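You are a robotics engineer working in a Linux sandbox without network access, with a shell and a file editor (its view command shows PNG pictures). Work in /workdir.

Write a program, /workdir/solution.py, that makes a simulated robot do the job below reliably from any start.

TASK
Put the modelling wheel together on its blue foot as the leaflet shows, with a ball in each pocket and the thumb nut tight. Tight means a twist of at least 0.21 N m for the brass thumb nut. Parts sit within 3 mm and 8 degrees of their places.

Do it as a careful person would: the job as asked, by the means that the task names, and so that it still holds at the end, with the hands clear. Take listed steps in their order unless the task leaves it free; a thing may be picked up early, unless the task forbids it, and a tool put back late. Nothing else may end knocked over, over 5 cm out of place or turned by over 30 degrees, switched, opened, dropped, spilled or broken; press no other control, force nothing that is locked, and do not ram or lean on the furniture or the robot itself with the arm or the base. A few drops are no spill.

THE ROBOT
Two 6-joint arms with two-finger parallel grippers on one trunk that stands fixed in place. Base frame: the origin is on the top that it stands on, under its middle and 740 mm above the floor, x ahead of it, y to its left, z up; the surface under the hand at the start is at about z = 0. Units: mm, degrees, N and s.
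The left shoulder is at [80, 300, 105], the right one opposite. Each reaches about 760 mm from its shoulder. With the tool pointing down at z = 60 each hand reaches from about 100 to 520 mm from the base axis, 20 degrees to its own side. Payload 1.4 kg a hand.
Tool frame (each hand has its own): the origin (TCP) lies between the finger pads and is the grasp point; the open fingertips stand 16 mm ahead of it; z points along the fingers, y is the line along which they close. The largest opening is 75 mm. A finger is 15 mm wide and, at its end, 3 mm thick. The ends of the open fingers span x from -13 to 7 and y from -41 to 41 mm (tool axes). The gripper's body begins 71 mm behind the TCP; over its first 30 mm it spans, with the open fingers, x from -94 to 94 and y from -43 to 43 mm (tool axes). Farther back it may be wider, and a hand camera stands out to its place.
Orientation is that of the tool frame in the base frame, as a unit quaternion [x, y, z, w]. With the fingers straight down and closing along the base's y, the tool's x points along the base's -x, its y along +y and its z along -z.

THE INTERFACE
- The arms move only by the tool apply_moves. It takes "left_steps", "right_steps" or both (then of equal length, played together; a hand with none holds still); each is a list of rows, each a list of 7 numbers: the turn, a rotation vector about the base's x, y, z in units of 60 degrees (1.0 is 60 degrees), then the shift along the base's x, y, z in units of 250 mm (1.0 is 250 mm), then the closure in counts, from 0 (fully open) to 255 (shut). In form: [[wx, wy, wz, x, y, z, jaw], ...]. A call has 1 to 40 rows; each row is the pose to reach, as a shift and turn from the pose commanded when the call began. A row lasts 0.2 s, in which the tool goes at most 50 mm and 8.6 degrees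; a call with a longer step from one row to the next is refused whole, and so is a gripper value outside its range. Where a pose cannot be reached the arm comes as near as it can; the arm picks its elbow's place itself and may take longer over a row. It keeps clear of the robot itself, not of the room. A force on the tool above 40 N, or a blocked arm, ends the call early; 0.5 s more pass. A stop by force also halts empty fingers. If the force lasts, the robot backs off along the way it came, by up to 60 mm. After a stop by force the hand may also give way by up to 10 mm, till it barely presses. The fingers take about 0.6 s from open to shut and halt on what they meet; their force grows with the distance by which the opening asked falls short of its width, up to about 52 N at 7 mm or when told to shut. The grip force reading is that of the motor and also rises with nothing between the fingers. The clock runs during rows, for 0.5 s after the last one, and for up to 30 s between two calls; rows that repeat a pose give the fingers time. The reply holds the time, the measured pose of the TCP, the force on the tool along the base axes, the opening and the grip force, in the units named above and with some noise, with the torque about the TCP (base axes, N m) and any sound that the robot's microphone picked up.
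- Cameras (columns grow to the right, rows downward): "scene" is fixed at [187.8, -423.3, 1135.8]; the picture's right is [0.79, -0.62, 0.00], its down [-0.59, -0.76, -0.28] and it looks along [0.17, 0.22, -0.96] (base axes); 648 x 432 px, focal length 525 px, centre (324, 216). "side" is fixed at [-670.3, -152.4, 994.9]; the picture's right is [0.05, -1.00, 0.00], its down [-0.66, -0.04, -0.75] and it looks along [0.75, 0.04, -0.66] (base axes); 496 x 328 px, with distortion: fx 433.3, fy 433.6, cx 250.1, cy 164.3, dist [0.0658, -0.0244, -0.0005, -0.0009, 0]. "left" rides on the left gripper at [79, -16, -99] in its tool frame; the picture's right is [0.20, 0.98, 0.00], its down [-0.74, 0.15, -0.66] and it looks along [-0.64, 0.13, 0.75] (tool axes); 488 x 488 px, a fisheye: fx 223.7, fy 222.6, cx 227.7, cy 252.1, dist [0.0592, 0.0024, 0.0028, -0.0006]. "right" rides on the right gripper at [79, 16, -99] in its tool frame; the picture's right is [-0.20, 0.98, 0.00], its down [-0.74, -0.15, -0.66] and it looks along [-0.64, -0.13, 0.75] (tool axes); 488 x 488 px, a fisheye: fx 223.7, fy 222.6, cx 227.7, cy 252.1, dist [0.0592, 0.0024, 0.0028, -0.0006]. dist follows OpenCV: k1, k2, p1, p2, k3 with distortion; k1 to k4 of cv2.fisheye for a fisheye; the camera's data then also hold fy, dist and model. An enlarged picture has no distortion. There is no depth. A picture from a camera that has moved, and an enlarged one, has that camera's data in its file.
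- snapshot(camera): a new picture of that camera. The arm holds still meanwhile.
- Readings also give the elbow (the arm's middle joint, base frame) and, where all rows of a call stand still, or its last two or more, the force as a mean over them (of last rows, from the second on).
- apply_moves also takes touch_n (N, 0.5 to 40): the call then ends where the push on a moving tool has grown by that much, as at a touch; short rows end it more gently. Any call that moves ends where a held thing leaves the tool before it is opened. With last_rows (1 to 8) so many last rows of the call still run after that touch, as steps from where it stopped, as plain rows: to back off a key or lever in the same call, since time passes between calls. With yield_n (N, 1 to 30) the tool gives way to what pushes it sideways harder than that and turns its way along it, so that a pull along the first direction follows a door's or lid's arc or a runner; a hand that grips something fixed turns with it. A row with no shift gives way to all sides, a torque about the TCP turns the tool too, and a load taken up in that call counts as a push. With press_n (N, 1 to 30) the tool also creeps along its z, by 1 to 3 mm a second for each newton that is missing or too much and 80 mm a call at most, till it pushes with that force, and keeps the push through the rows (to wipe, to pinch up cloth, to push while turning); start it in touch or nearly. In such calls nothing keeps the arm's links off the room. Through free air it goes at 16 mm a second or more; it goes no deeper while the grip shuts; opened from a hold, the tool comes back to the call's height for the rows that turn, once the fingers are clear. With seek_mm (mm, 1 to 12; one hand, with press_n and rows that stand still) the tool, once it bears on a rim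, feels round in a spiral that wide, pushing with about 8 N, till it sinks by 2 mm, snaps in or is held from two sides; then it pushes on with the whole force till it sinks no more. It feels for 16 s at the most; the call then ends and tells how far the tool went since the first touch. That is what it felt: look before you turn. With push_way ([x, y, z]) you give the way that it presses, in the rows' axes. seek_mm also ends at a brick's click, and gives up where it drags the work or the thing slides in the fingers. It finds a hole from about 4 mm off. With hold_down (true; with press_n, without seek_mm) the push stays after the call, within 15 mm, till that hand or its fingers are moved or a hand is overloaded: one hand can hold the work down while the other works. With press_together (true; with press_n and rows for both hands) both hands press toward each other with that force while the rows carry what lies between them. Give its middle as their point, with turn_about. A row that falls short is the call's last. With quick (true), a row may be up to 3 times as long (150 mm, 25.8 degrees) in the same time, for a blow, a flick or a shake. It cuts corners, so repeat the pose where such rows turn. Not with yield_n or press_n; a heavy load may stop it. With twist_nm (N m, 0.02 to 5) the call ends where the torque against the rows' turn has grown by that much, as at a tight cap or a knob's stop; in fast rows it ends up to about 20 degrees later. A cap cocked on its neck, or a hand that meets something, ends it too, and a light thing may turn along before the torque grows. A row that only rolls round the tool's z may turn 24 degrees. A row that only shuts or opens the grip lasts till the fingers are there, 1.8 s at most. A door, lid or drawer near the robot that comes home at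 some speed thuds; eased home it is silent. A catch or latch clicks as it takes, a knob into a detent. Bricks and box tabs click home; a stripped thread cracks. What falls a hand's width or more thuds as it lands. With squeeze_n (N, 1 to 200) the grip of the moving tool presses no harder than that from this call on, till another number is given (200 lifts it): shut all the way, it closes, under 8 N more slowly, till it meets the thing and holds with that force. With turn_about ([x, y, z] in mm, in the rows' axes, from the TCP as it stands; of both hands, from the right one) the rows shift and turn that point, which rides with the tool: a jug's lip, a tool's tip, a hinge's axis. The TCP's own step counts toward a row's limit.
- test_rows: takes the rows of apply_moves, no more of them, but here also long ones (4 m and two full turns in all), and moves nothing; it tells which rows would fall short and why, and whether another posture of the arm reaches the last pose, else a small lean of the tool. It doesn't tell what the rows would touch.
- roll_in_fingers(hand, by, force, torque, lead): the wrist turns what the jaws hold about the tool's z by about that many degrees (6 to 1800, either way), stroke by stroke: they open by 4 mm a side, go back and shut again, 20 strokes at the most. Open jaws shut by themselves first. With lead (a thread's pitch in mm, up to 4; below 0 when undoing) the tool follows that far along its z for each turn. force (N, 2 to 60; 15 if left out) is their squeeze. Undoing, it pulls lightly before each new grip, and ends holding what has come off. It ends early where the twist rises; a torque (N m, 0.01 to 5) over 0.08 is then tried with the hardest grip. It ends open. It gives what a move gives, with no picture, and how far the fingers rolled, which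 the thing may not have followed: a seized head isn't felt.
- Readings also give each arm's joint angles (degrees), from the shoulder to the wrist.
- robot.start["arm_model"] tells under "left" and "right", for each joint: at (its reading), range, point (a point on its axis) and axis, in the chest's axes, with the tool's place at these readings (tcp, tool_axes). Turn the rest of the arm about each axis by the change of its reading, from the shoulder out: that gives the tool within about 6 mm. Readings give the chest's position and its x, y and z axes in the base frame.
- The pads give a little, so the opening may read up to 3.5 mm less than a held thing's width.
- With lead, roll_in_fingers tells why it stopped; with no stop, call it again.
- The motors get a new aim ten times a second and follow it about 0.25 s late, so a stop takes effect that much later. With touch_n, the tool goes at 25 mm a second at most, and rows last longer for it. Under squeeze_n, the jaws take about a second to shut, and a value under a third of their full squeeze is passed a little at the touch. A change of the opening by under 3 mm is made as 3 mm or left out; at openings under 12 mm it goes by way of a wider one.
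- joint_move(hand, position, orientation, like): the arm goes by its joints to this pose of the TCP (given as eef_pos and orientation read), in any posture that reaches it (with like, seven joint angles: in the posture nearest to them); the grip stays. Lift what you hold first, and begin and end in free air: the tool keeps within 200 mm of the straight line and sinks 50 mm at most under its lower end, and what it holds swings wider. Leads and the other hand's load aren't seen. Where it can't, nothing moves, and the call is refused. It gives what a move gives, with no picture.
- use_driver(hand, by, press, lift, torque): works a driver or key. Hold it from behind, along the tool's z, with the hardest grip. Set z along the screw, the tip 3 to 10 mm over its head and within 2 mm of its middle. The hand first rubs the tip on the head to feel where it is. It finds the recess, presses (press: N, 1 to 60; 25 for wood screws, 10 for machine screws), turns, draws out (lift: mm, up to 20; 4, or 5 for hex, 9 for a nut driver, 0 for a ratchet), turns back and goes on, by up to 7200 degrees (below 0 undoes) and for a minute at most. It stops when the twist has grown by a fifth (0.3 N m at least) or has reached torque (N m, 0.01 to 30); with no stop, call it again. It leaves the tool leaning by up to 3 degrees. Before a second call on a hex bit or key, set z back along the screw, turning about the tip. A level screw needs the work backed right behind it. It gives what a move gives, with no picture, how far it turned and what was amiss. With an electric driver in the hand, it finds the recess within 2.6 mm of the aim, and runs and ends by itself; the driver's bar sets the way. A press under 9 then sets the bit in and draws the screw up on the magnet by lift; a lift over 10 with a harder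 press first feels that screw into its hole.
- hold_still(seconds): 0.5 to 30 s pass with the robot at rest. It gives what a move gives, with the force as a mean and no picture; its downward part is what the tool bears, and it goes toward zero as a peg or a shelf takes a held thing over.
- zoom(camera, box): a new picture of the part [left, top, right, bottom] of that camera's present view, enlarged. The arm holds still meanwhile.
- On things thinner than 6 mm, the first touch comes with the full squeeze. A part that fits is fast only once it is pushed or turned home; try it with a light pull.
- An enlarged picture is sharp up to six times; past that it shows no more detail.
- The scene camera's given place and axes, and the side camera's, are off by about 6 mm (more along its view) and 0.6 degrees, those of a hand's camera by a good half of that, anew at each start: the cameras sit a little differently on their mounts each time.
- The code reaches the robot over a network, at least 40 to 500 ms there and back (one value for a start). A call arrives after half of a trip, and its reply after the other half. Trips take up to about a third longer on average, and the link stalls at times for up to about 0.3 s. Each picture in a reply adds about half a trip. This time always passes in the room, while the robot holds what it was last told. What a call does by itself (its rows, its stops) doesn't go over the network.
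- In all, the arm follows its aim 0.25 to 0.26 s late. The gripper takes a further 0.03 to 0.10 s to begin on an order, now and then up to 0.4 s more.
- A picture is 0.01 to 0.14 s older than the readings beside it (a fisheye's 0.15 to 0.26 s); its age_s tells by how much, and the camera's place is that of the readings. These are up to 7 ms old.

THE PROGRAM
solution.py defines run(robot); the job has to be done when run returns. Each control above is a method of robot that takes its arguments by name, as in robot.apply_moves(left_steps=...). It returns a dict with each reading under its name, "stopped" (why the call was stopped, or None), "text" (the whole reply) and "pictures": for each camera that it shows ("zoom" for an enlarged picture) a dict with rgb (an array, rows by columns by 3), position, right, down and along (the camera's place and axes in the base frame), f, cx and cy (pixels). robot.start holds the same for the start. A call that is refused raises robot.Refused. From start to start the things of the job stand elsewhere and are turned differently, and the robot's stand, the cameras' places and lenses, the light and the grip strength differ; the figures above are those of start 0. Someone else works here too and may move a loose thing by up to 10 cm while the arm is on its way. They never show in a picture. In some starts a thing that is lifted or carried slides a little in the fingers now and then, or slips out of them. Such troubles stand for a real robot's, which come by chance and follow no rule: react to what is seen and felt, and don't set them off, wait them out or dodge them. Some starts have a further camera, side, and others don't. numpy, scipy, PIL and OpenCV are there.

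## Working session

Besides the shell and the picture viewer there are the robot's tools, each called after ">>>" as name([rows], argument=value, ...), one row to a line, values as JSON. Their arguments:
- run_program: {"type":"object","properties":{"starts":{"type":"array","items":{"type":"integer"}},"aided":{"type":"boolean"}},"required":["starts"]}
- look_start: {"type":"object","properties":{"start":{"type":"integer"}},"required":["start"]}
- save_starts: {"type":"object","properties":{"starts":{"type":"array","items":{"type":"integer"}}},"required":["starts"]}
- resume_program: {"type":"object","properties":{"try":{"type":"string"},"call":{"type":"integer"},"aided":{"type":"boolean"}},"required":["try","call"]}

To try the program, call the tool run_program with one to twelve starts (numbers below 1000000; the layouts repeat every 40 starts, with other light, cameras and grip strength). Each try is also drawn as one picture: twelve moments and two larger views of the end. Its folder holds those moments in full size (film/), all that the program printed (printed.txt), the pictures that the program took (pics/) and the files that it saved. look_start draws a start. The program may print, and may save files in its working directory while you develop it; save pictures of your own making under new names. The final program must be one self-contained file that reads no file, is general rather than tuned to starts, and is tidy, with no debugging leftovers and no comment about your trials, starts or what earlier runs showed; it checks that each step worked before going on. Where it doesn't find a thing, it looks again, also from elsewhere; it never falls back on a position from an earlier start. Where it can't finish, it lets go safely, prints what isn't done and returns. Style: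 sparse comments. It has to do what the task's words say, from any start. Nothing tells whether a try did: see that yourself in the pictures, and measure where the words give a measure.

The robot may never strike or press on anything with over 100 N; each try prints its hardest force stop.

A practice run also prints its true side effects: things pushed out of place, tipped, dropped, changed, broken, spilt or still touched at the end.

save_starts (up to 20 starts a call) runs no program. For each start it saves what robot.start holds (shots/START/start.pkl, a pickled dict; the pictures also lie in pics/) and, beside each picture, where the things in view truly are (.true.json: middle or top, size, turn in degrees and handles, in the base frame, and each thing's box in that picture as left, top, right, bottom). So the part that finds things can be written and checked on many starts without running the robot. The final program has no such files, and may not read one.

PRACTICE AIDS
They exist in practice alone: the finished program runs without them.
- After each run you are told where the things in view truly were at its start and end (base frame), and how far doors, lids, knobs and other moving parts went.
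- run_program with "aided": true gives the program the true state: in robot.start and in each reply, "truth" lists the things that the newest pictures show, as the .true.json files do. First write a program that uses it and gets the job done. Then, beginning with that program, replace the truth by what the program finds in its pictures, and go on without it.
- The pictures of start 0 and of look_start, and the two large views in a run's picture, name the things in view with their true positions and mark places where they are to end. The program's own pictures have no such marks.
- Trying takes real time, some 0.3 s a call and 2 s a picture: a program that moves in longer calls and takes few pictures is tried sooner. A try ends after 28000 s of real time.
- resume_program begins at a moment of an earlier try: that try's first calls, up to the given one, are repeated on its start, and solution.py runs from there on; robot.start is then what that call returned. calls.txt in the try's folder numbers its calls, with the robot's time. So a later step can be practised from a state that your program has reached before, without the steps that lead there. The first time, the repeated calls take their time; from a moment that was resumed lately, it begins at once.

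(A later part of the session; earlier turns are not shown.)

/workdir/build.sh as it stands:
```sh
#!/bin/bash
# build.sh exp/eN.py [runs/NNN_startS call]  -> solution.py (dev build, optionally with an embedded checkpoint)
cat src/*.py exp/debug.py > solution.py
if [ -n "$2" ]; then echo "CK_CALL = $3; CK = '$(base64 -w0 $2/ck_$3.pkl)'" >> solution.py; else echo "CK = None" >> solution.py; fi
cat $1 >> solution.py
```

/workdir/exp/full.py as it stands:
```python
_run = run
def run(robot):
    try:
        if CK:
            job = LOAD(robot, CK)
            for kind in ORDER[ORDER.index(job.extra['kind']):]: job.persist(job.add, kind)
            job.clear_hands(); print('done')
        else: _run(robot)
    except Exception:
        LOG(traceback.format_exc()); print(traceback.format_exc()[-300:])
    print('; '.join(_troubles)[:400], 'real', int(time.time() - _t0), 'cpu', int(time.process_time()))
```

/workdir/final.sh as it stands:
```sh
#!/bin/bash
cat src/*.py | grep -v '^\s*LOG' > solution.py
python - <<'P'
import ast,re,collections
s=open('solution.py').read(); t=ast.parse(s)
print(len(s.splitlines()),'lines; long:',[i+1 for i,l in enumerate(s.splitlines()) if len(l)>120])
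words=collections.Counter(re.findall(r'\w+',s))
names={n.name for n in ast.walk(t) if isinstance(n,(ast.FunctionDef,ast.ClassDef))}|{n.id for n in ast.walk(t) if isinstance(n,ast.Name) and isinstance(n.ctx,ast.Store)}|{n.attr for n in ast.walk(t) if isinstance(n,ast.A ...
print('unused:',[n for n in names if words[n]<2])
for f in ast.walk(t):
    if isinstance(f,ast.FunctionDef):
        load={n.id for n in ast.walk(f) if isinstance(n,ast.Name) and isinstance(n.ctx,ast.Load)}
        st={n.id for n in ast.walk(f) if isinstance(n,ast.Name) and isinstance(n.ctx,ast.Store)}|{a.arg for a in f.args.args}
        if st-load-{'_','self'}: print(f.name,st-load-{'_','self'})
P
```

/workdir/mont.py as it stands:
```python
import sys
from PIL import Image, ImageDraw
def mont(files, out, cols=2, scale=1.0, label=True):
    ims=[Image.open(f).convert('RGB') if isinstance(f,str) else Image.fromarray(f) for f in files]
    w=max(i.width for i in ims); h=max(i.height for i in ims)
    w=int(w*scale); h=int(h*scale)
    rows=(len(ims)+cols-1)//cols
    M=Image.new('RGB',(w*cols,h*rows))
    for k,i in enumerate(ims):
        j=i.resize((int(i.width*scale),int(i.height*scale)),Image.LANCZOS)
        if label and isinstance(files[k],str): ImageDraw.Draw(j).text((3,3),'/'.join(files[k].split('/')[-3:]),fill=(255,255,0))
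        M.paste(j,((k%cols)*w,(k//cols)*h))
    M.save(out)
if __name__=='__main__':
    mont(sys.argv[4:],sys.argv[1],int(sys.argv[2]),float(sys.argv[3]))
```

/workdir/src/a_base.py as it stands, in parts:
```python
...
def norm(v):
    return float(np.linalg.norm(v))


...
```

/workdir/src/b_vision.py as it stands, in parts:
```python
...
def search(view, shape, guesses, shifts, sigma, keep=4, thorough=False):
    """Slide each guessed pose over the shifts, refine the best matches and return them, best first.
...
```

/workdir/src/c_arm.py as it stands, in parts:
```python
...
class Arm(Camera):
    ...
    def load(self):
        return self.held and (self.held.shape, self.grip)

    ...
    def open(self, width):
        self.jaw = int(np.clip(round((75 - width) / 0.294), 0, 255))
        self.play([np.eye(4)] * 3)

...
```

View /workdir/tmp/m.png

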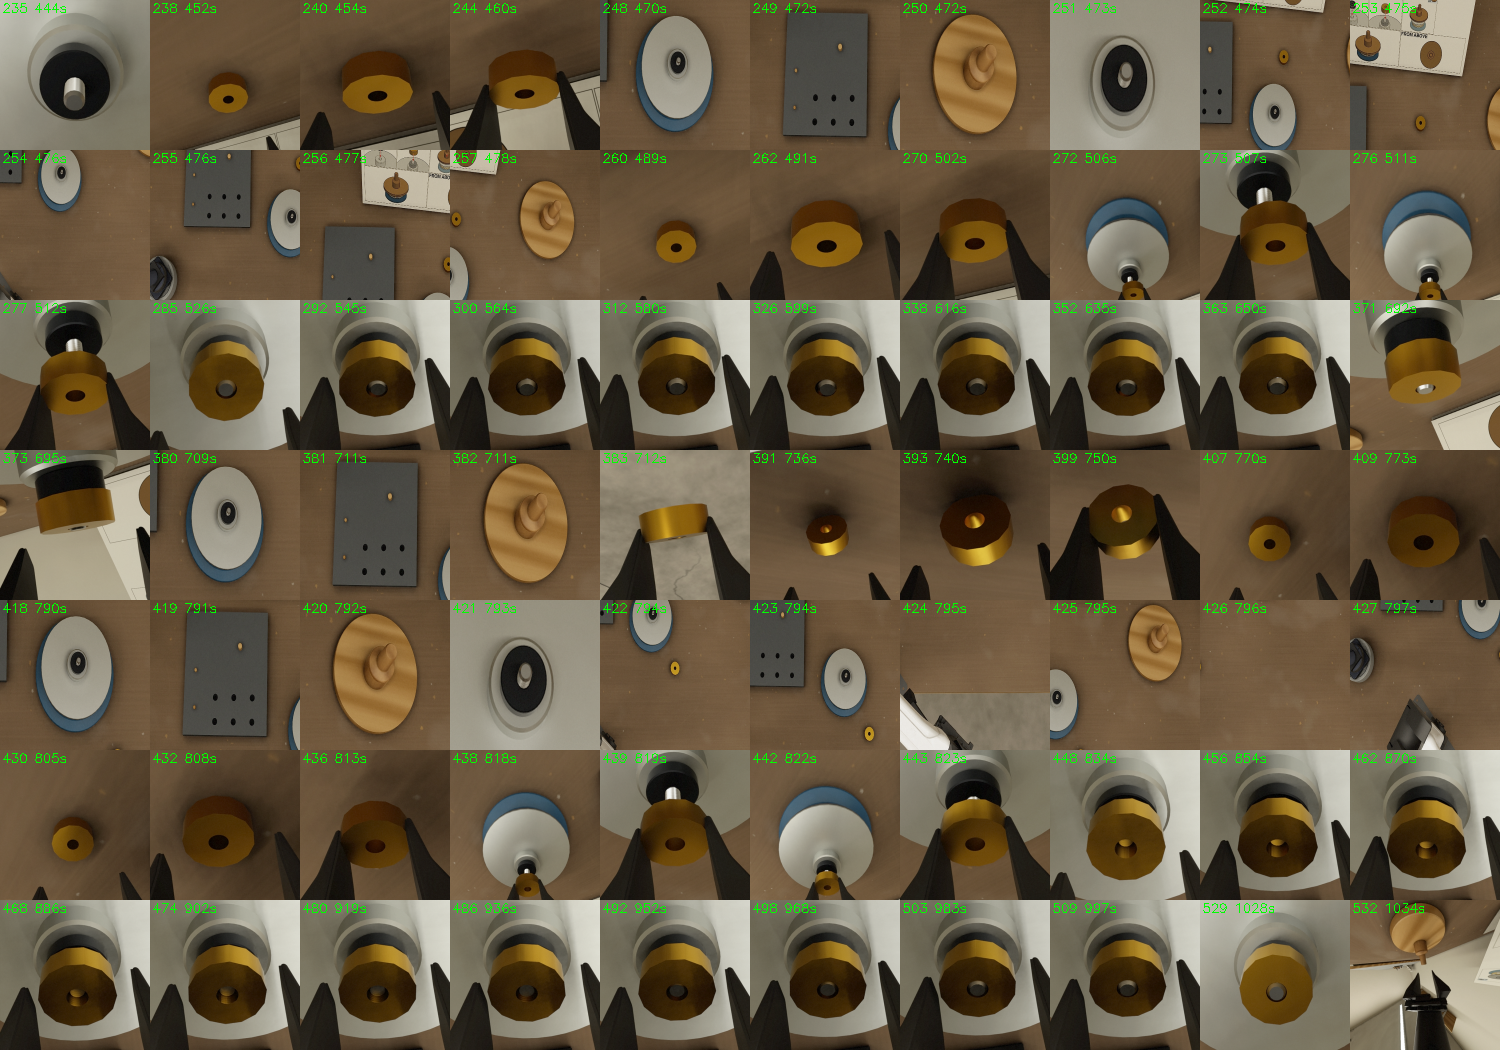

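View /workdir/tmp/m2.png

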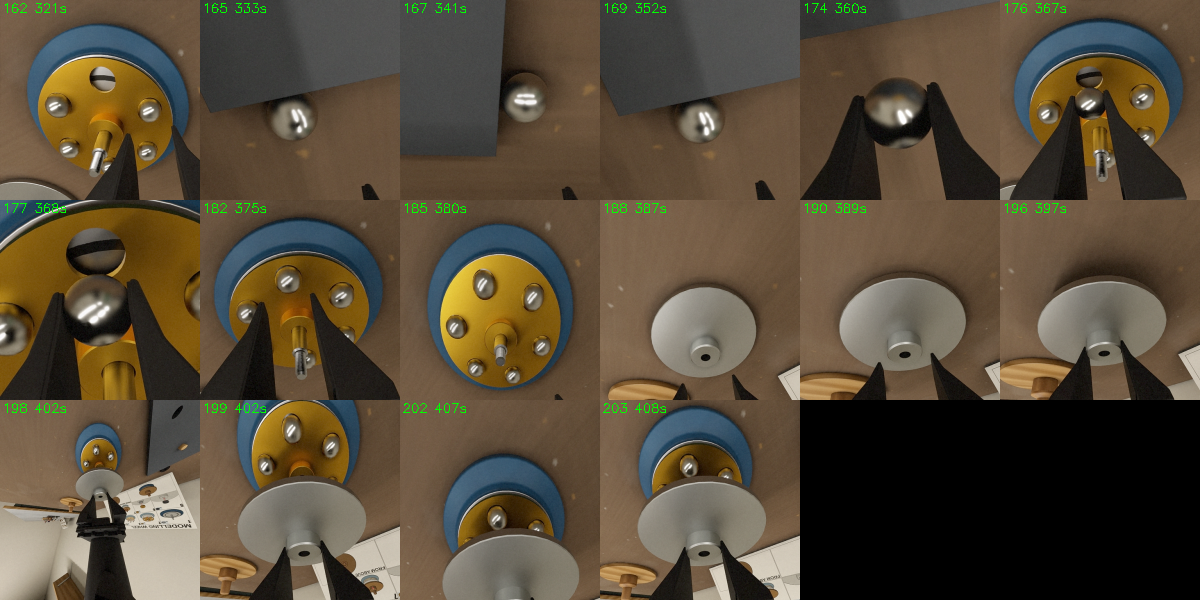

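```bash
cd /workdir; ./build.sh exp/full.py; sed -i 's/CAP = \[1400\]/CAP = [2000]/' solution.py exp/debug.py
```

```text
(no output)
```

>>> run_program(starts=[21,26,66,62,69,67,65,68], aided=true)

```text
start 21: the program ran to its end; ended at 765 s after 382 calls; force stops 0; side effects: none; picture: runs/032_start21/film.png
truly, at the start (base frame, mm): brass ball cage middle [358.0, 46.0, 24.0], turned -46.0 degrees; steel ball middle [387.0, -71.0, 10.0], turned -28.0 degrees; steel ball middle [166.0, -97.0, 10.0], turned 135.0 degrees; steel ball middle [411.0, -356.0, 10.0], turned -20.0 degrees; steel ball middle [300.0, -79.0, 24.0], turned -4.0 degrees; steel ball middle [233.0, -148.0, 10.0], turned 54.0 degrees; steel ball middle [192.0, 178.0, 10.0], turned 148.0 degrees; aluminium turning plate middle [520.0, -462.0, 12.0], turned -125.0 degrees; steel collar middle [231.0, 74.0, 19.0], turned -129.0 degrees; round plywood top middle [741.0, -355.0, 48.0], turned -54.0 degrees; brass thumb nut middle [533.0, -61.0, 6.0], turned -104.0 degrees; iron wheel foot middle [396.0, -212.0, 44.0], turned -45.0 degrees; bearing board middle [298.0, 39.0, 13.0], turned -46.0 degrees; leaflet middle [638.0, 61.0, 133.0], turned -50.0 degrees
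truly, at the end (base frame, mm): brass ball cage middle [396.0, -212.0, 32.0], turned -83.0 degrees; steel ball middle [440.0, -207.0, 32.0], turned 48.0 degrees; steel ball middle [379.0, -252.0, 32.0], turned 66.0 degrees; steel ball middle [414.0, -172.0, 32.0], turned 21.0 degrees; steel ball middle [423.0, -247.0, 32.0], turned -44.0 degrees; steel ball middle [370.0, -177.0, 32.0], turned 2.0 degrees; steel ball middle [353.0, -217.0, 32.0], turned 82.0 degrees; aluminium turning plate middle [396.0, -212.0, 54.0], turned -108.0 degrees; steel collar middle [396.0, -212.0, 70.0], turned 147.0 degrees; round plywood top middle [397.0, -213.0, 97.0], turned -38.0 degrees; brass thumb nut middle [396.0, -212.0, 81.0], turned -149.0 degrees; iron wheel foot middle [396.0, -212.0, 44.0], turned -45.0 degrees
The wheel is assembled and the nut is tight.
346:the held thing left the tool; the  real 886 cpu 114

start 26: the program ran to its end; ended at 848 s after 423 calls; force stops 0; side effects: none; picture: runs/032_start26/film.png
truly, at the start (base frame, mm): brass ball cage middle [339.0, 35.0, 24.0], turned -45.0 degrees; steel ball middle [119.0, 88.0, 10.0], turned -133.0 degrees; steel ball middle [485.0, 4.0, 10.0], turned 16.0 degrees; steel ball middle [263.0, -195.0, 10.0], turned 66.0 degrees; steel ball middle [186.0, 172.0, 10.0], turned 175.0 degrees; steel ball middle [193.0, -100.0, 10.0], turned 133.0 degrees; steel ball middle [477.0, -76.0, 10.0], turned 90.0 degrees; aluminium turning plate middle [490.0, -430.0, 12.0], turned -176.0 degrees; steel collar middle [249.0, -125.0, 13.0], turned -36.0 degrees; round plywood top middle [795.0, -364.0, 48.0], turned -45.0 degrees; brass thumb nut middle [260.0, 124.0, 20.0], turned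 -137.0 degrees; iron wheel foot middle [396.0, -212.0, 44.0], turned -45.0 degrees; bearing board middle [279.0, 28.0, 13.0], turned -45.0 degrees; leaflet middle [661.0, 61.0, 133.0], turned -46.0 degrees
truly, at the end (base frame, mm): brass ball cage middle [396.0, -212.0, 32.0], turned -81.0 degrees; steel ball middle [380.0, -253.0, 32.0], turned 133.0 degrees; steel ball middle [369.0, -177.0, 32.0], turned -62.0 degrees; steel ball middle [439.0, -206.0, 32.0], turned -6.0 degrees; steel ball middle [353.0, -218.0, 32.0], turned 107.0 degrees; steel ball middle [423.0, -246.0, 32.0], turned 128.0 degrees; steel ball middle [413.0, -171.0, 32.0], turned 70.0 degrees; aluminium turning plate middle [396.0, -212.0, 54.0], turned -160.0 degrees; steel collar middle [396.0, -212.0, 70.0], turned 86.0 degrees; round plywood top middle [396.0, -212.0, 97.0], turned -31.0 degrees; brass thumb nut middle [396.0, -212.0, 81.0], turned 134.0 degrees
The wheel is assembled and the nut is tight.
379:the held thing left the tool; the  real 1012 cpu 158

start 66: the program ran to its end; ended at 986 s after 501 calls; force stops 0; side effects: none; picture: runs/032_start66/film.png
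truly, at the start (base frame, mm): brass ball cage middle [339.0, 35.0, 24.0], turned -45.0 degrees; steel ball middle [119.0, 88.0, 10.0], turned -133.0 degrees; steel ball middle [485.0, 4.0, 10.0], turned 16.0 degrees; steel ball middle [263.0, -195.0, 10.0], turned 66.0 degrees; steel ball middle [186.0, 172.0, 10.0], turned 175.0 degrees; steel ball middle [193.0, -100.0, 10.0], turned 133.0 degrees; steel ball middle [477.0, -76.0, 10.0], turned 90.0 degrees; aluminium turning plate middle [490.0, -430.0, 12.0], turned -176.0 degrees; steel collar middle [249.0, -125.0, 13.0], turned -36.0 degrees; round plywood top middle [795.0, -364.0, 48.0], turned -45.0 degrees; brass thumb nut middle [260.0, 124.0, 20.0], turned -137.0 degrees; iron wheel foot middle [396.0, -212.0, 44.0], turned -45.0 degrees; bearing board middle [279.0, 28.0, 13.0], turned -45.0 degrees; leaflet middle [661.0, 61.0, 133.0], turned -46.0 degrees
truly, at the end (base frame, mm): brass ball cage middle [396.0, -212.0, 32.0], turned -95.0 degrees; steel ball middle [371.0, -247.0, 32.0], turned 110.0 degrees; steel ball middle [378.0, -171.0, 32.0], turned -1.0 degrees; steel ball middle [440.0, -217.0, 32.0], turned 56.0 degrees; steel ball middle [352.0, -207.0, 32.0], turned 90.0 degrees; steel ball middle [414.0, -252.0, 32.0], turned 72.0 degrees; steel ball middle [422.0, -176.0, 32.0], turned 64.0 degrees; aluminium turning plate middle [396.0, -212.0, 54.0], turned -156.0 degrees; steel collar middle [396.0, -212.0, 70.0], turned -65.0 degrees; round plywood top middle [395.0, -212.0, 97.0], turned -34.0 degrees; brass thumb nut middle [396.0, -212.0, 81.0], turned 134.0 degrees
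The wheel is assembled and the nut is tight.
203:the collar is not where it was; 297:the collar is not where it was; 455:the held thing left the tool; the  real 1195 cpu 277

start 62: the program ran to its end; ended at 866 s after 435 calls; force stops 0; side effects: none; picture: runs/032_start62/film.png
truly, at the start (base frame, mm): brass ball cage middle [351.0, 252.0, 10.0], turned -86.0 degrees; steel ball middle [411.0, 96.0, 24.0], turned -106.0 degrees; steel ball middle [275.0, -61.0, 10.0], turned -18.0 degrees; steel ball middle [366.0, -54.0, 10.0], turned 12.0 degrees; steel ball middle [450.0, 200.0, 10.0], turned -101.0 degrees; steel ball middle [476.0, -168.0, 10.0], turned -120.0 degrees; steel ball middle [426.0, -250.0, 10.0], turned -10.0 degrees; aluminium turning plate middle [275.0, -431.0, 12.0], turned -110.0 degrees; steel collar middle [456.0, -72.0, 5.0], turned 38.0 degrees; round plywood top middle [550.0, -574.0, 48.0], turned 104.0 degrees; brass thumb nut middle [271.0, 118.0, 20.0], turned 150.0 degrees; iron wheel foot middle [280.0, -180.0, 44.0], turned -90.0 degrees; bearing board middle [367.0, 73.0, 13.0], turned -90.0 degrees; leaflet middle [639.0, -142.0, 133.0], turned -96.0 degrees
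truly, at the end (base frame, mm): brass ball cage middle [280.0, -180.0, 32.0], turned -108.0 degrees; steel ball middle [238.0, -166.0, 32.0], turned -103.0 degrees; steel ball middle [322.0, -193.0, 32.0], turned -46.0 degrees; steel ball middle [248.0, -209.0, 32.0], turned 70.0 degrees; steel ball middle [290.0, -223.0, 32.0], turned -87.0 degrees; steel ball middle [271.0, -137.0, 32.0], turned 18.0 degrees; aluminium turning plate middle [281.0, -180.0, 54.0], turned -59.0 degrees; steel collar middle [280.0, -180.0, 70.0], turned -11.0 degrees; round plywood top middle [280.0, -179.0, 97.0], turned 166.0 degrees; brass thumb nut middle [280.0, -180.0, 81.0], turned 98.0 degrees; lid middle [260.0, 880.0, 106.0], turned -90.0 degrees; clay slip tub middle [260.0, 880.0, 54.0], turned -90.0 degrees
The wheel is assembled and the nut is tight.
412:the top does not sit in its place real 1009 cpu 150

start 69: the program ran to its end; ended at 913 s after 449 calls; force stops 0; side effects: none; picture: runs/032_start69/film.png
truly, at the start (base frame, mm): brass ball cage middle [434.0, -68.0, 15.0], turned -2.0 degrees; steel ball middle [436.0, 108.0, 24.0], turned -167.0 degrees; steel ball middle [390.0, 89.0, 24.0], turned 73.0 degrees; steel ball middle [459.0, 151.0, 24.0], turned -171.0 degrees; steel ball middle [198.0, -59.0, 10.0], turned 95.0 degrees; steel ball middle [137.0, 81.0, 10.0], turned -92.0 degrees; steel ball middle [498.0, -193.0, 10.0], turned 168.0 degrees; aluminium turning plate middle [216.0, -466.0, 12.0], turned 97.0 degrees; steel collar middle [242.0, 281.0, 5.0], turned 89.0 degrees; round plywood top middle [414.0, -604.0, 48.0], turned -85.0 degrees; brass thumb nut middle [146.0, -136.0, 6.0], turned 87.0 degrees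; iron wheel foot middle [280.0, -180.0, 44.0], turned -90.0 degrees; leaflet middle [635.0, -240.0, 133.0], turned -88.0 degrees; bearing board middle [368.0, 74.0, 13.0], turned -90.0 degrees
truly, at the end (base frame, mm): brass ball cage middle [280.0, -180.0, 32.0], turned 9.0 degrees; steel ball middle [240.0, -164.0, 32.0], turned -178.0 degrees; steel ball middle [274.0, -137.0, 32.0], turned 65.0 degrees; steel ball middle [246.0, -207.0, 32.0], turned 117.0 degrees; steel ball middle [315.0, -152.0, 32.0], turned 76.0 degrees; steel ball middle [287.0, -223.0, 32.0], turned -157.0 degrees; steel ball middle [321.0, -196.0, 32.0], turned 175.0 degrees; aluminium turning plate middle [280.0, -180.0, 54.0], turned 156.0 degrees; steel collar middle [280.0, -180.0, 70.0], turned -64.0 degrees; round plywood top middle [280.0, -179.0, 97.0], turned -17.0 degrees; brass thumb nut middle [280.0, -180.0, 81.0], turned 44.0 degrees; iron wheel foot middle [280.0, -180.0, 44.0], turned -90.0 degrees; lid middle [260.0, 880.0, 106.0], turned -90.0 degrees; clay slip tub middle [260.0, 880.0, 54.0], turned -90.0 degrees
The wheel is assembled and the nut is tight.
195:the collar is not where it was; 246:the held thing left the tool; the ; 267:the held thing left the tool; the  real 1091 cpu 210

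start 67: the program ran to its end; ended at 774 s after 369 calls; force stops 0; side effects: none; picture: runs/032_start67/film.png
truly, at the start (base frame, mm): brass ball cage middle [365.0, -115.0, 24.0], turned -90.0 degrees; steel ball middle [430.0, -209.0, 10.0], turned 149.0 degrees; steel ball middle [343.0, -200.0, 10.0], turned 83.0 degrees; steel ball middle [151.0, -139.0, 10.0], turned -119.0 degrees; steel ball middle [186.0, -27.0, 10.0], turned -173.0 degrees; steel ball middle [186.0, 30.0, 10.0], turned -145.0 degrees; steel ball middle [260.0, -88.0, 24.0], turned -150.0 degrees; aluminium turning plate middle [153.0, -578.0, 12.0], turned 159.0 degrees; steel collar middle [361.0, 80.0, 5.0], turned -63.0 degrees; round plywood top middle [320.0, -801.0, 48.0], turned -84.0 degrees; brass thumb nut middle [366.0, -14.0, 20.0], turned 6.0 degrees; iron wheel foot middle [230.0, -330.0, 44.0], turned -90.0 degrees; leaflet middle [605.0, -367.0, 133.0], turned -89.0 degrees; bearing board middle [318.0, -78.0, 13.0], turned -90.0 degrees
truly, at the end (base frame, mm): brass ball cage middle [230.0, -330.0, 32.0], turned -141.0 degrees; steel ball middle [246.0, -289.0, 32.0], turned -138.0 degrees; steel ball middle [274.0, -324.0, 32.0], turned 175.0 degrees; steel ball middle [258.0, -365.0, 32.0], turned 170.0 degrees; steel ball middle [203.0, -297.0, 32.0], turned 59.0 degrees; steel ball middle [187.0, -337.0, 32.0], turned -15.0 degrees; steel ball middle [214.0, -371.0, 32.0], turned 131.0 degrees; aluminium turning plate middle [230.0, -330.0, 54.0], turned -154.0 degrees; steel collar middle [230.0, -330.0, 70.0], turned -167.0 degrees; round plywood top middle [230.0, -330.0, 97.0], turned -46.0 degrees; brass thumb nut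 middle [230.0, -330.0, 81.0], turned -84.0 degrees; iron wheel foot middle [230.0, -330.0, 44.0], turned -90.0 degrees
The wheel is assembled and the nut is tight.
192:the collar is not where it was real 969 cpu 152

start 65: the program ran to its end; ended at 647 s after 364 calls; force stops 0; side effects: none; picture: runs/032_start65/film.png
truly, at the start (base frame, mm): brass ball cage middle [304.0, 0.0, 24.0], turned -45.0 degrees; steel ball middle [214.0, 74.0, 24.0], turned 96.0 degrees; steel ball middle [219.0, 143.0, 10.0], turned 18.0 degrees; steel ball middle [482.0, -109.0, 10.0], turned 7.0 degrees; steel ball middle [180.0, 25.0, 24.0], turned -27.0 degrees; steel ball middle [187.0, -166.0, 10.0], turned 104.0 degrees; steel ball middle [93.0, -20.0, 24.0], turned -128.0 degrees; aluminium turning plate middle [557.0, -323.0, 12.0], turned 104.0 degrees; steel collar middle [374.0, 56.0, 5.0], turned 135.0 degrees; round plywood top middle [688.0, -484.0, 48.0], turned -134.0 degrees; brass thumb nut middle [54.0, -142.0, 6.0], turned -38.0 degrees; iron wheel foot middle [361.0, -247.0, 44.0], turned -45.0 degrees; bearing board middle [244.0, -7.0, 13.0], turned -45.0 degrees; leaflet middle [600.0, 27.0, 133.0], turned -48.0 degrees
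truly, at the end (base frame, mm): brass ball cage middle [361.0, -248.0, 32.0], turned -80.0 degrees; steel ball middle [333.0, -213.0, 32.0], turned 76.0 degrees; steel ball middle [318.0, -254.0, 32.0], turned -93.0 degrees; steel ball middle [404.0, -241.0, 32.0], turned 12.0 degrees; steel ball middle [376.0, -206.0, 32.0], turned -103.0 degrees; steel ball middle [388.0, -282.0, 32.0], turned 108.0 degrees; aluminium turning plate middle [361.0, -247.0, 54.0], turned 105.0 degrees; steel collar middle [361.0, -248.0, 70.0], turned 83.0 degrees; round plywood top middle [362.0, -247.0, 97.0], turned -118.0 degrees; brass thumb nut middle [361.0, -248.0, 81.0], turned -5.0 degrees; iron wheel foot middle [361.0, -248.0, 44.0], turned -45.0 degrees
The wheel is assembled and the nut is tight.
 real 824 cpu 118

start 68: the program ran to its end; ended at 673 s after 364 calls; force stops 0; side effects: none; picture: runs/032_start68/film.png
truly, at the start (base frame, mm): brass ball cage middle [429.0, -75.0, 24.0], turned -89.0 degrees; steel ball middle [411.0, 116.0, 10.0], turned -112.0 degrees; steel ball middle [292.0, -117.0, 24.0], turned -143.0 degrees; steel ball middle [339.0, -80.0, 24.0], turned 115.0 degrees; steel ball middle [223.0, -151.0, 10.0], turned 115.0 degrees; steel ball middle [412.0, -213.0, 10.0], turned 32.0 degrees; steel ball middle [453.0, 10.0, 24.0], turned -115.0 degrees; aluminium turning plate middle [185.0, -469.0, 12.0], turned -145.0 degrees; steel collar middle [156.0, -105.0, 5.0], turned -64.0 degrees; round plywood top middle [530.0, -558.0, 48.0], turned 167.0 degrees; brass thumb nut middle [204.0, 94.0, 6.0], turned -8.0 degrees; iron wheel foot middle [280.0, -280.0, 44.0], turned -90.0 degrees; leaflet middle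 [629.0, -216.0, 133.0], turned -94.0 degrees; bearing board middle [381.0, -38.0, 13.0], turned -89.0 degrees
truly, at the end (base frame, mm): brass ball cage middle [280.0, -280.0, 32.0], turned -108.0 degrees; steel ball middle [238.0, -267.0, 32.0], turned 177.0 degrees; steel ball middle [289.0, -323.0, 32.0], turned 164.0 degrees; steel ball middle [271.0, -238.0, 32.0], turned 95.0 degrees; steel ball middle [322.0, -294.0, 32.0], turned 68.0 degrees; steel ball middle [313.0, -251.0, 32.0], turned 33.0 degrees; steel ball middle [247.0, -310.0, 32.0], turned 169.0 degrees; aluminium turning plate middle [280.0, -281.0, 54.0], turned -93.0 degrees; steel collar middle [280.0, -280.0, 70.0], turned -129.0 degrees; round plywood top middle [281.0, -280.0, 97.0], turned -149.0 degrees; brass thumb nut middle [280.0, -280.0, 81.0], turned -92.0 degrees; clay slip tub middle [260.0, 780.0, 54.0], turned -90.0 degrees; iron wheel foot middle [280.0, -280.0, 44.0], turned -90.0 degrees
The wheel is assembled and the nut is tight.
 real 818 cpu 115
```

```bash
cd /workdir; sed -n '278,285p;363,380p;383,391p;393,407p' runs/031_start21/calls.txt | awk '{printf "%s:%s%s ",$1,$2,($4=="zoom"?"z":"")}'; echo; for r in 66 69 67; do grep -h "collar" runs/032_start$r/log.txt | grep -v "grip\|spindle" | cut -c1-125 | head -$([ $r = 66 ] && echo 30 || echo 8); echo; done; awk -F'[][]' '$2>=393 && $2<=412' runs/032_start62/log.txt | cut -c1-140; python mont.py tmp/m.png 3 0.6 runs/032_start66/v0203* runs/032_start66/v0297* runs/032_start69/v0195* runs/032_start67/v0192* runs/032_start62/v04*spindle*
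```

```text
278:513.0 279:514.2 280:515.9 281:517.3 282:518.9 283:524.4 284:525.6 285:526.0z 363:650.3z 364:652.4 365:659.3 366:660.7 367:665.0 368:666.6 369:690.9 370:692.2 371:692.5z 372:694.6 373:694.9z 374:696.8 375:698.4 376:700.3 377:701.7 378:702.9 379:708.8 380:709.2z 383:712.3z 384:716.8 385:718.7 386:720.3 387:721.8 388:723.6 389:734.3 390:735.8 391:736.1z 393:740.3z 394:742.7 395:744.7 396:746.0 397:747.6 398:749.5 399:749.8z 400:754.4 401:756.4 402:758.0 403:759.7 404:761.5 405:768.5 406:769.9 407:770.3z 
[19] note scene collar q 0.56 seen 1.0 shift [0. 0. 0.] tilt 73.96 mark [287.1 -83.9   8.1] local [-0.  0. -0.] 73.96
[200] CHECKPOINT collar
[200] PLAN collar [262.5 -97.2  12.8] right 4.42 (0, np.int64(-32)) 44 [ 52.3 -33.4  68.6 -81.7   6.7 -19.7] cpu 5.97
[203] WEAK collar 0.59 0.64 1.0
[203] TROUBLE the collar is not where it was
[262] note right collar q 0.6 seen 1.0 shift [0. 0. 0.] tilt 27.03 mark [ 253.9 -109.7    4.9] local [ 0. -0. -0.] 27.03
[262] PLAN collar [ 253.9 -109.7    4.9] left 15.7 (0, np.int64(-8)) 44 [-63.7  32.6  -5.1 -42.   14.8  68.8] cpu 9.64
[277] PLAN collar [ 252.8 -110.7    4.9] left 16.32 (0, np.int64(-8)) 44 [-65.5  33.2  -6.1 -44.9  16.7  68.5] cpu 9.58
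[279] note left collar q 0.86 seen 1.0 shift [-1.5  0.   9. ] tilt 90.43 mark [ 251.3 -110.7   13.9] local [-0.  0.  0.] 90.4
[279] PLAN collar [ 251.3 -110.7   13.9] left 11.88 (0, 84) 44 [-76.9  44.6 -22.7 -32.8 -12.2  49.1] cpu 7.39
[281] note left collar q 0.74 seen 1.0 shift [-1.6 -0.2  0.2] tilt 91.14 mark [ 249.7 -110.9   14.1] local [-0. -0.  0.] 91.1
[283] note left collar q 0.76 seen 1.0 shift [ 0.3 -0.1 -0.4] tilt 90.9 mark [ 250.  -111.    13.6] local [-0. -0.  0.] 90.9
[294] PLAN collar [ 260. -180.    0.] right 0.09 (0, 8) 44 [ 31.9  -5.6  43.  -48.6   3.1  -0.7] cpu 2.22
[297] TRUE collar [ 195. -232.    5.] tilt 0
[297] WEAK collar 0.0 0.36 1.0
[297] TROUBLE the collar is not where it was
[309] note scene collar q 1.0 seen 1.0 shift [0. 0. 0.] tilt 0.02 mark [ 200.2 -220.     0. ] local [-0.8 -0.3 -0. ] 0.0
[309] PLAN collar [ 200.2 -220.     0. ] right 0.13 (0, 8) 44 [ 27.  -23.6  56.  -42.5   6.5  24.1] cpu 2.26
[311] note right collar q 0.8 seen 1.0 shift [-2.6 -0.1 -0.9] tilt 0.06 mark [ 199.2 -220.3   -0.1] local [-1.7  0.  -0.2] 0.
[313] note right collar q 0.91 seen 1.0 shift [-1.4  0.4  0.1] tilt 0.03 mark [ 198.8 -220.4   -0.1] local [-0.9  0.3  0.2] 0

[18] note scene collar q 0.98 seen 1.0 shift [0. 0. 0.] tilt 0.01 mark [244.6 305.4   0. ] local [ 0. -0.  0.] 0.0
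[192] CHECKPOINT collar
[192] PLAN collar [245.6 297.7  -0. ] right 5.36 (0, 44) 44 [ 71.7  52.3 -28.8 -66.2  -2.4  -2. ] cpu 9.77
[195] WEAK collar 0.27 0.43 1.0
[195] TROUBLE the collar is not where it was
[208] note scene collar q 0.97 seen 1.0 shift [0. 0. 0.] tilt 0.01 mark [243.6 297.    0. ] local [-0. -0.  0.] 0.0
[208] PLAN collar [243.6 297.    0. ] left 6.52 (0, 8) 44 [  0.6 -12.   49.1 -44.9  -2.  -14.3] cpu 11.52
[221] PLAN collar [242.3 295.1  -0. ] left 6.53 (0, 8) 44 [ -1.5 -14.   50.8 -45.3  -3.  -21.1] cpu 10.01

[24] note scene collar q 0.98 seen 1.0 shift [0. 0. 0.] tilt 0.03 mark [362.5  80.   -0. ] local [-0.  0. -0.] 0.0
[187] CHECKPOINT collar
[187] PLAN collar [361.9  77.6  -0. ] right 0.51 (0, 16) 44 [ 50.5  44.6 -24.7 -35.7  -1.    7.8] cpu 2.35
[190] note right collar q 0.92 seen 1.0 shift [0.9 1.3 0.7] tilt 0.04 mark [362.   78.4   0. ] local [0.5 0.7 0.1] 0.01
[192] TRUE collar [427.  64.   5.] tilt 0
[192] WEAK collar 0.0 0.31 1.0
[192] TROUBLE the collar is not where it was
[205] note scene collar q 0.98 seen 1.0 shift [0. 0. 0.] tilt 0.02 mark [429.7  63.1  -0. ] local [ 0.  0. -0.] 0.0

[393]    . r 2 [ 0.5  0.1 -1.2] 255  p [ 278.8 -184.6  165. ] F [-0.8  0.4 -0.6] tz 0.0 w 26.5 g 53.8 t 795.1 
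[394]    . r 4 [-0.3  0.5 -9.2] 255 {'touch_n': 7} p [ 279.5 -184.4  155.9] F [ 0.5  0.2 -1.8] tz 0.01 w 26.5 g 54.5 t 796.7 
[394] lower 81.0 [ 1.  -0.3  0.1]
[395]    . r 7 [ -1.    0.5 -21.1] 255 {'touch_n': 7} p [ 277.6 -183.5  134.9] F [ 0.1  0.5 -1.7] tz 0.04 w 26.5 g 53.7 t 798.9 
[395] lower 60.0 [-0.9  0.4  0. ]
[396]    . r 4 [  0.9  -0.3 -10.6] 255 {'touch_n': 7} p [ 280.3 -182.6  127. ] F [-1.   0.3 -1.2] tz -0.01 w 26.5 g 54.4 t 800.6 ["stopped i
[396] lower 49.5 [1.8 1.2 2.7]
[397]    . r 2 [0. 0. 0.] 134  p [ 280.3 -182.7  127. ] F [-0.2 -0.1  0.9] tz -0.01 w 35.6 g 0.1 t 802.0 
[398]    . r 6 [ 0.1 -0.5 47.9] 134  p [ 281.5 -182.1  174. ] F [-1.3 -0.1 -2.3] tz 0.02 w 35.6 g 0.1 t 804.0 
[399]    . r 7 [23.1 11.4 12. ] 134  p [ 304.1 -171.3  187.9] F [-0.6 -0.1 -0.8] tz -0.03 w 35.6 g 0.1 t 806.2 
[400]    . r 2 [0. 0. 0.] 0  p [ 304.1 -171.5  188. ] F [0.3 0.7 0.1] tz 0.0 w 74.6 g 0.1 t 807.6 
[401] spindle right top q 0.89 b 0.89 seen 1.0 off [ 0.8 -0.8  2.9] tilt 1.93
[401] PLAN top [ 286.1 -183.3   52.9] right 2.72 (58, 16) 42.6 [ 28.2  -6.7  18.8 -25.   -0.   -0.5] cpu 3.81
[402]    . r 6 [-21.8 -10.6  -7.9] 0  p [ 282.1 -182.   180.1] F [-0.8 -1.7 -0.9] tz 0.01 w 74.6 g 0.1 t 813.9 
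[403]    . r 2 [0. 0. 0.] 110  p [ 281.6 -181.7  179.9] F [-0.7  0.6 -1.1] tz -0.03 w 42.4 g 0.0 t 815.2 
[404] spindle right top q 0.9 b 0.9 seen 1.0 off [0.1 0.2 3. ] tilt 2.69
[405]    . r 2 [  0.8   1.4 -11.7] 110  p [ 281.6 -181.7  168.6] F [0.4 0.  0.5] tz -0.01 w 42.4 g 0.1 t 816.9 
[406] spindle right top q 0.94 b 0.94 seen 0.99 off [ 0.5 -0.   2.9] tilt 2.53
[407]    . r 2 [ 1.1  1.  -0.5] 110  p [ 281.9 -180.1  166.8] F [-0.4 -0.3 -0.4] tz 0.03 w 42.4 g 0.0 t 818.7 
[408]    . r 9 [  0.8  -0.2 -36.5] 110 {'touch_n': 10} p [ 284.  -180.1  131.7] F [ 0.3 -0.5  0.6] tz -0.01 w 42.4 g 0.1 t 821.2 
[409]    . r 2 [-1.3 -0.1 -1.4] 110  p [ 282.3 -180.4  128.9] F [0.7 0.6 0.9] tz 0.0 w 42.4 g 0.1 t 822.4 
[410]    . r 2 [0.4 0.2 1.4] 110  p [ 282.6 -180.4  129.1] F [-0.1  0.7  0. ] tz 0.02 w 42.4 g 0.0 t 823.6 
[411]    . r 3 [0. 0. 0.] 255 {'squeeze_n': 200} p [ 282.7 -180.5  129.4] F [-0.4 -0.9 -0.8] tz -0.02 w 26.5 g 54.3 t 825.1 
[412]    . r 7 [ 0.  -0.5 46. ] 255  p [ 283.1 -181.2  175. ] F [-1.4  0.2 -3. ] tz -0.03 w 26.5 g 54.5 t 827.3 
[412] TROUBLE the top does not sit in its place
```

View /workdir/tmp/m.png

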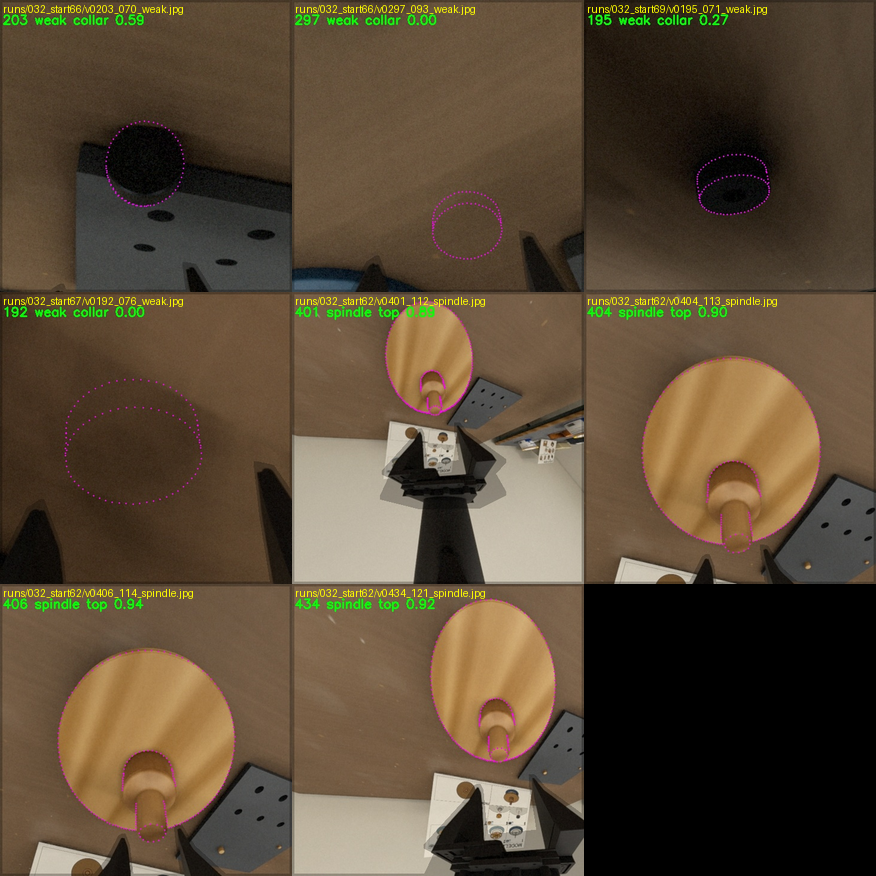

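```bash
cd /workdir; cat > solution.py <<'E'
def run(robot):
    print(robot.start.get("stopped"), robot.start["right_force"], robot.start["right_wrist_torque"], robot.start["right_opening"])
E
```

```text
(no output)
```

>>> resume_program(try="031_start21", call=376, aided=true)

```text
start 21: the program ran to its end; ended at 700 s after 0 calls; force stops 0; side effects: tt nut is still touched; picture: runs/033_start21/film.png
truly, at the start (base frame, mm): brass ball cage middle [358.0, 46.0, 24.0], turned -46.0 degrees; steel ball middle [387.0, -71.0, 10.0], turned -28.0 degrees; steel ball middle [166.0, -97.0, 10.0], turned 135.0 degrees; steel ball middle [411.0, -356.0, 10.0], turned -20.0 degrees; steel ball middle [300.0, -79.0, 24.0], turned -4.0 degrees; steel ball middle [233.0, -148.0, 10.0], turned 54.0 degrees; steel ball middle [192.0, 178.0, 10.0], turned 148.0 degrees; aluminium turning plate middle [520.0, -462.0, 12.0], turned -125.0 degrees; steel collar middle [231.0, 74.0, 19.0], turned -129.0 degrees; round plywood top middle [741.0, -355.0, 48.0], turned -54.0 degrees; brass thumb nut middle [533.0, -61.0, 6.0], turned -104.0 degrees; iron wheel foot middle [396.0, -212.0, 44.0], turned -45.0 degrees; bearing board middle [298.0, 39.0, 13.0], turned -46.0 degrees; leaflet middle [638.0, 61.0, 133.0], turned -50.0 degrees
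truly, at the end (base frame, mm): brass ball cage middle [396.0, -212.0, 32.0], turned -92.0 degrees; steel ball middle [419.0, -174.0, 32.0], turned 12.0 degrees; steel ball middle [373.0, -249.0, 32.0], turned 22.0 degrees; steel ball middle [440.0, -214.0, 32.0], turned 88.0 degrees; steel ball middle [416.0, -251.0, 32.0], turned -29.0 degrees; steel ball middle [375.0, -173.0, 32.0], turned 38.0 degrees; steel ball middle [352.0, -210.0, 32.0], turned 72.0 degrees; aluminium turning plate middle [396.0, -212.0, 54.0], turned -97.0 degrees; steel collar middle [396.0, -212.0, 71.0], turned 28.0 degrees; round plywood top middle [741.0, -355.0, 48.0], turned -54.0 degrees; brass thumb nut middle [395.0, -212.0, 104.0], turned -10.0 degrees; iron wheel foot middle [396.0, -212.0, 44.0], turned -45.0 degrees; bearing board middle [298.0, 39.0, 13.0], turned -46.0 degrees; leaflet middle [638.0, 61.0, 133.0], turned -50.0 degrees
None [-0.5, -0.6, -1.1] [0.01, 0.01, 0.01] 27.9
```

```bash
cd /workdir && ./final.sh >/dev/null; cat > exp/scenezooms.py <<'E'
import glob,json,sys
for r in sys.argv[1:]:
    calls=[l.split() for l in open(f'{r}/calls.txt')]; z=[c for c in calls if c[3]=='zoom']
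    pics=sorted(glob.glob(f'{r}/pics/*_zoom.json'),key=lambda f:int(f.split('/')[-1].split('_')[0]))
    n=[int(c[0]) for c,f in zip(z,pics) if json.load(open(f))['position'][2]>800]
    print(r,[a for a in n if a-1 not in n and a>12],len(calls))
E
python exp/scenezooms.py runs/031_*; sed -n '509,568p' runs/031_start21/calls.txt | awk '{printf "%s:%s%s ",$1,$2,($4=="zoom"?"z":"")}'; echo; python - <<'E'
import re,glob
import numpy as np
rows=[]
for f in glob.glob('/workdir/runs/0[23][0-9]_*/log.txt'):
    if f.split('/')[-2][:3] not in ('026','029','030','032'): continue
    for l in open(f):
        m=re.search(r' F \[([^\]]*)\]',l)
        if m: rows.append((np.linalg.norm(np.array(m.group(1).split(),float)),f.split('/')[-2],l.strip()[:200]))
for r in sorted(rows)[-8:]: print(round(r[0]),r[1],r[2])
E
```

```text
runs/031_start20 [] 366
runs/031_start21 [248, 380, 418] 568
runs/031_start22 [154] 390
runs/031_start23 [241] 413
runs/031_start24 [] 360
runs/031_start25 [] 390
runs/031_start26 [23] 477
runs/031_start27 [] 367
runs/031_start28 [] 416
runs/031_start29 [] 369
509:996.8z 510:998.6 511:1000.1 512:1001.5 513:1003.0 514:1004.4 515:1005.8 516:1007.2 517:1008.7 518:1010.1 519:1011.6 520:1013.0 521:1014.4 522:1015.9 523:1017.3 524:1018.8 525:1020.2 526:1021.8 527:1026.2 528:1027.6 529:1027.9z 530:1032.0 531:1033.5 532:1033.8z 533:1036.5 534:1038.4 535:1039.7 536:1040.9 537:1043.9 538:1047.9 539:1049.3 540:1051.5 541:1051.9z 542:1056.5 543:1058.0 544:1058.3z 545:1060.0 546:1060.4z 547:1063.3 548:1065.0 549:1066.8 550:1067.2z 551:1072.6 552:1073.0z 553:1073.7z 554:1076.7 555:1078.4 556:1078.8z 557:1080.2 558:1081.4 559:1082.7 560:1084.3 561:1086.3 562:1088.0 563:1089.2 564:1091.2 565:1093.7 566:1095.2 567:1095.5z 568:1100.5 
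7 032_start67 [331]    . r 3 [0.1 0.1 0. ] 255  p [ 228.4 -328.4   93.5] F [0.1 3.3 6.7] tz 0.29 w 27.7 g 59.0 t 705.5
7 029_start82 [279]    . r 30 [-5.5 -2.7 -2. ] 255 {'twist_nm': 0.15} p [ 357.7 -174.6   98.4] F [ 0.2 -2.6  7. ] tz 0.04 w 28.0 g 30.9 t 524.1
8 026_start48 [337]    . r 3 [-0.   0.1  0.1] 255  p [ 228.2 -241.2   91.1] F [-1.2  2.7  6.9] tz 0.28 w 29.0 g 58.4 t 706.0
8 026_start16 [343]    . r 3 [-0.   0.1 -0.1] 255  p [ 277.  -175.    97.9] F [-0.3  2.3  7.2] tz 0.3 w 29.0 g 53.8 t 649.8
8 026_start10 [298]    . r 30 [ 0.9  0.2 -1.2] 255 {'twist_nm': 0.15} p [ 361.2 -175.4   99.6] F [ 0.7 -1.6  7.4] tz 0.04 w 27.8 g 32.4 t 491.3
8 032_start67 [330]    . r 3 [0.1 0.1 0. ] 255  p [ 228.4 -328.3   93.5] F [0.5 0.1 7.6] tz 0.23 w 27.7 g 59.3 t 704.1
8 032_start69 [339]    . r 30 [-2.3  1.9 -3.4] 255 {'twist_nm': 0.15} p [ 280.2 -183.    98.4] F [ 0.7 -0.9  7.7] tz 0.05 w 28.1 g 34.3 t 685.0
8 029_start83 [284]    . r 30 [-0.1  2.  -1.6] 255 {'twist_nm': 0.15} p [ 395.4 -215.4   97.5] F [ 1.8 -3.   7.1] tz 0.03 w 28.1 g 26.6 t 527.0
```

```bash
cd /workdir && awk '{d=$2-p; p=$2; if(($1>240&&$1<249)||($1>262&&$1<271)||($1>285&&$1<313)||($1>409&&$1<419)||($1>443&&$1<463)) printf "%s:%.1f%s ",$1,d,($4=="zoom"?"z\n":"")}' runs/031_start21/calls.txt; grep -h "left the tool" runs/03[02]_*/log.txt | grep -v TROUBLE | cut -c1-250 | head -5
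```

```text
241:1.9 242:1.6 243:1.9 244:0.3z
 245:2.8 246:1.5 247:5.5 248:0.5z
 263:1.5 264:1.2 265:1.7 266:1.2 267:1.3 268:1.6 269:1.9 270:0.3z
 286:2.5 287:1.2 288:2.0 289:6.9 290:1.4 291:4.3 292:0.3z
 293:1.5 294:1.2 295:1.2 296:2.1 297:6.9 298:1.4 299:4.2 300:0.4z
 301:1.5 302:1.6 303:1.4 304:1.5 305:1.4 306:1.4 307:1.5 308:1.4 309:1.4 310:1.5 311:1.6 312:0.3z
 410:1.5 411:1.7 412:1.2 413:1.7 414:1.4 415:1.7 416:3.2 417:4.1 418:0.5z
 444:1.9 445:1.4 446:1.6 447:5.5 448:0.3z
 449:2.3 450:1.2 451:1.3 452:2.0 453:6.9 454:1.4 455:4.3 456:0.3z
 457:1.5 458:1.9 459:6.8 460:1.5 461:4.2 462:0.3z
 [223]    . l 6 [  1.2   1.5 -23.3] 255 {'touch_n': 7} p [145.4 -29.2  26.1] F [-0.7  0.1  0.9] tz 0.03 w 0.0 g 39.1 t 496.5 ['stopped in row 6 (left hand): the held thing left the tool; the commanded pose is now the measured one']
[387]    . r 16 [-268.2    4.4   86.3] 255  p [ 634.1 -374.4  145.4] F [ 1.6 -0.1  0.3] tz -0.03 w 0.0 g 29.3 t 725.9 ['stopped in row 5 (right hand): the held thing left the tool; the commanded pose is now the measured one']
[296]    . r 18 [ 232.9 -129.7   71.8] 255  p [270.6 -92.9 121.7] F [-0.2  0.7  0. ] tz 0.02 w 0.0 g 39.1 t 610.5 ['stopped in row 11 (right hand): the held thing left the tool; the commanded pose is now the measured one']
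[347]    . r 18 [252.4 -63.6  69.2] 255  p [ 136.3 -104.5  123.4] F [-0.4 -1.3  0.3] tz 0.0 w 0.0 g 37.2 t 694.8 ['stopped in row 6 (right hand): the held thing left the tool; the commanded pose is now the measured one']
[483]    . r 18 [-297.   126.    82.1] 255  p [ 546.  -389.4  200.6] F [ 1.8 -0.8  1.1] tz 0.03 w 0.0 g 40.1 t 958.9 ['heard: thud', 'stopped in row 9 (right hand): the held thing left the tool; the commanded pose is now the measured one']
```

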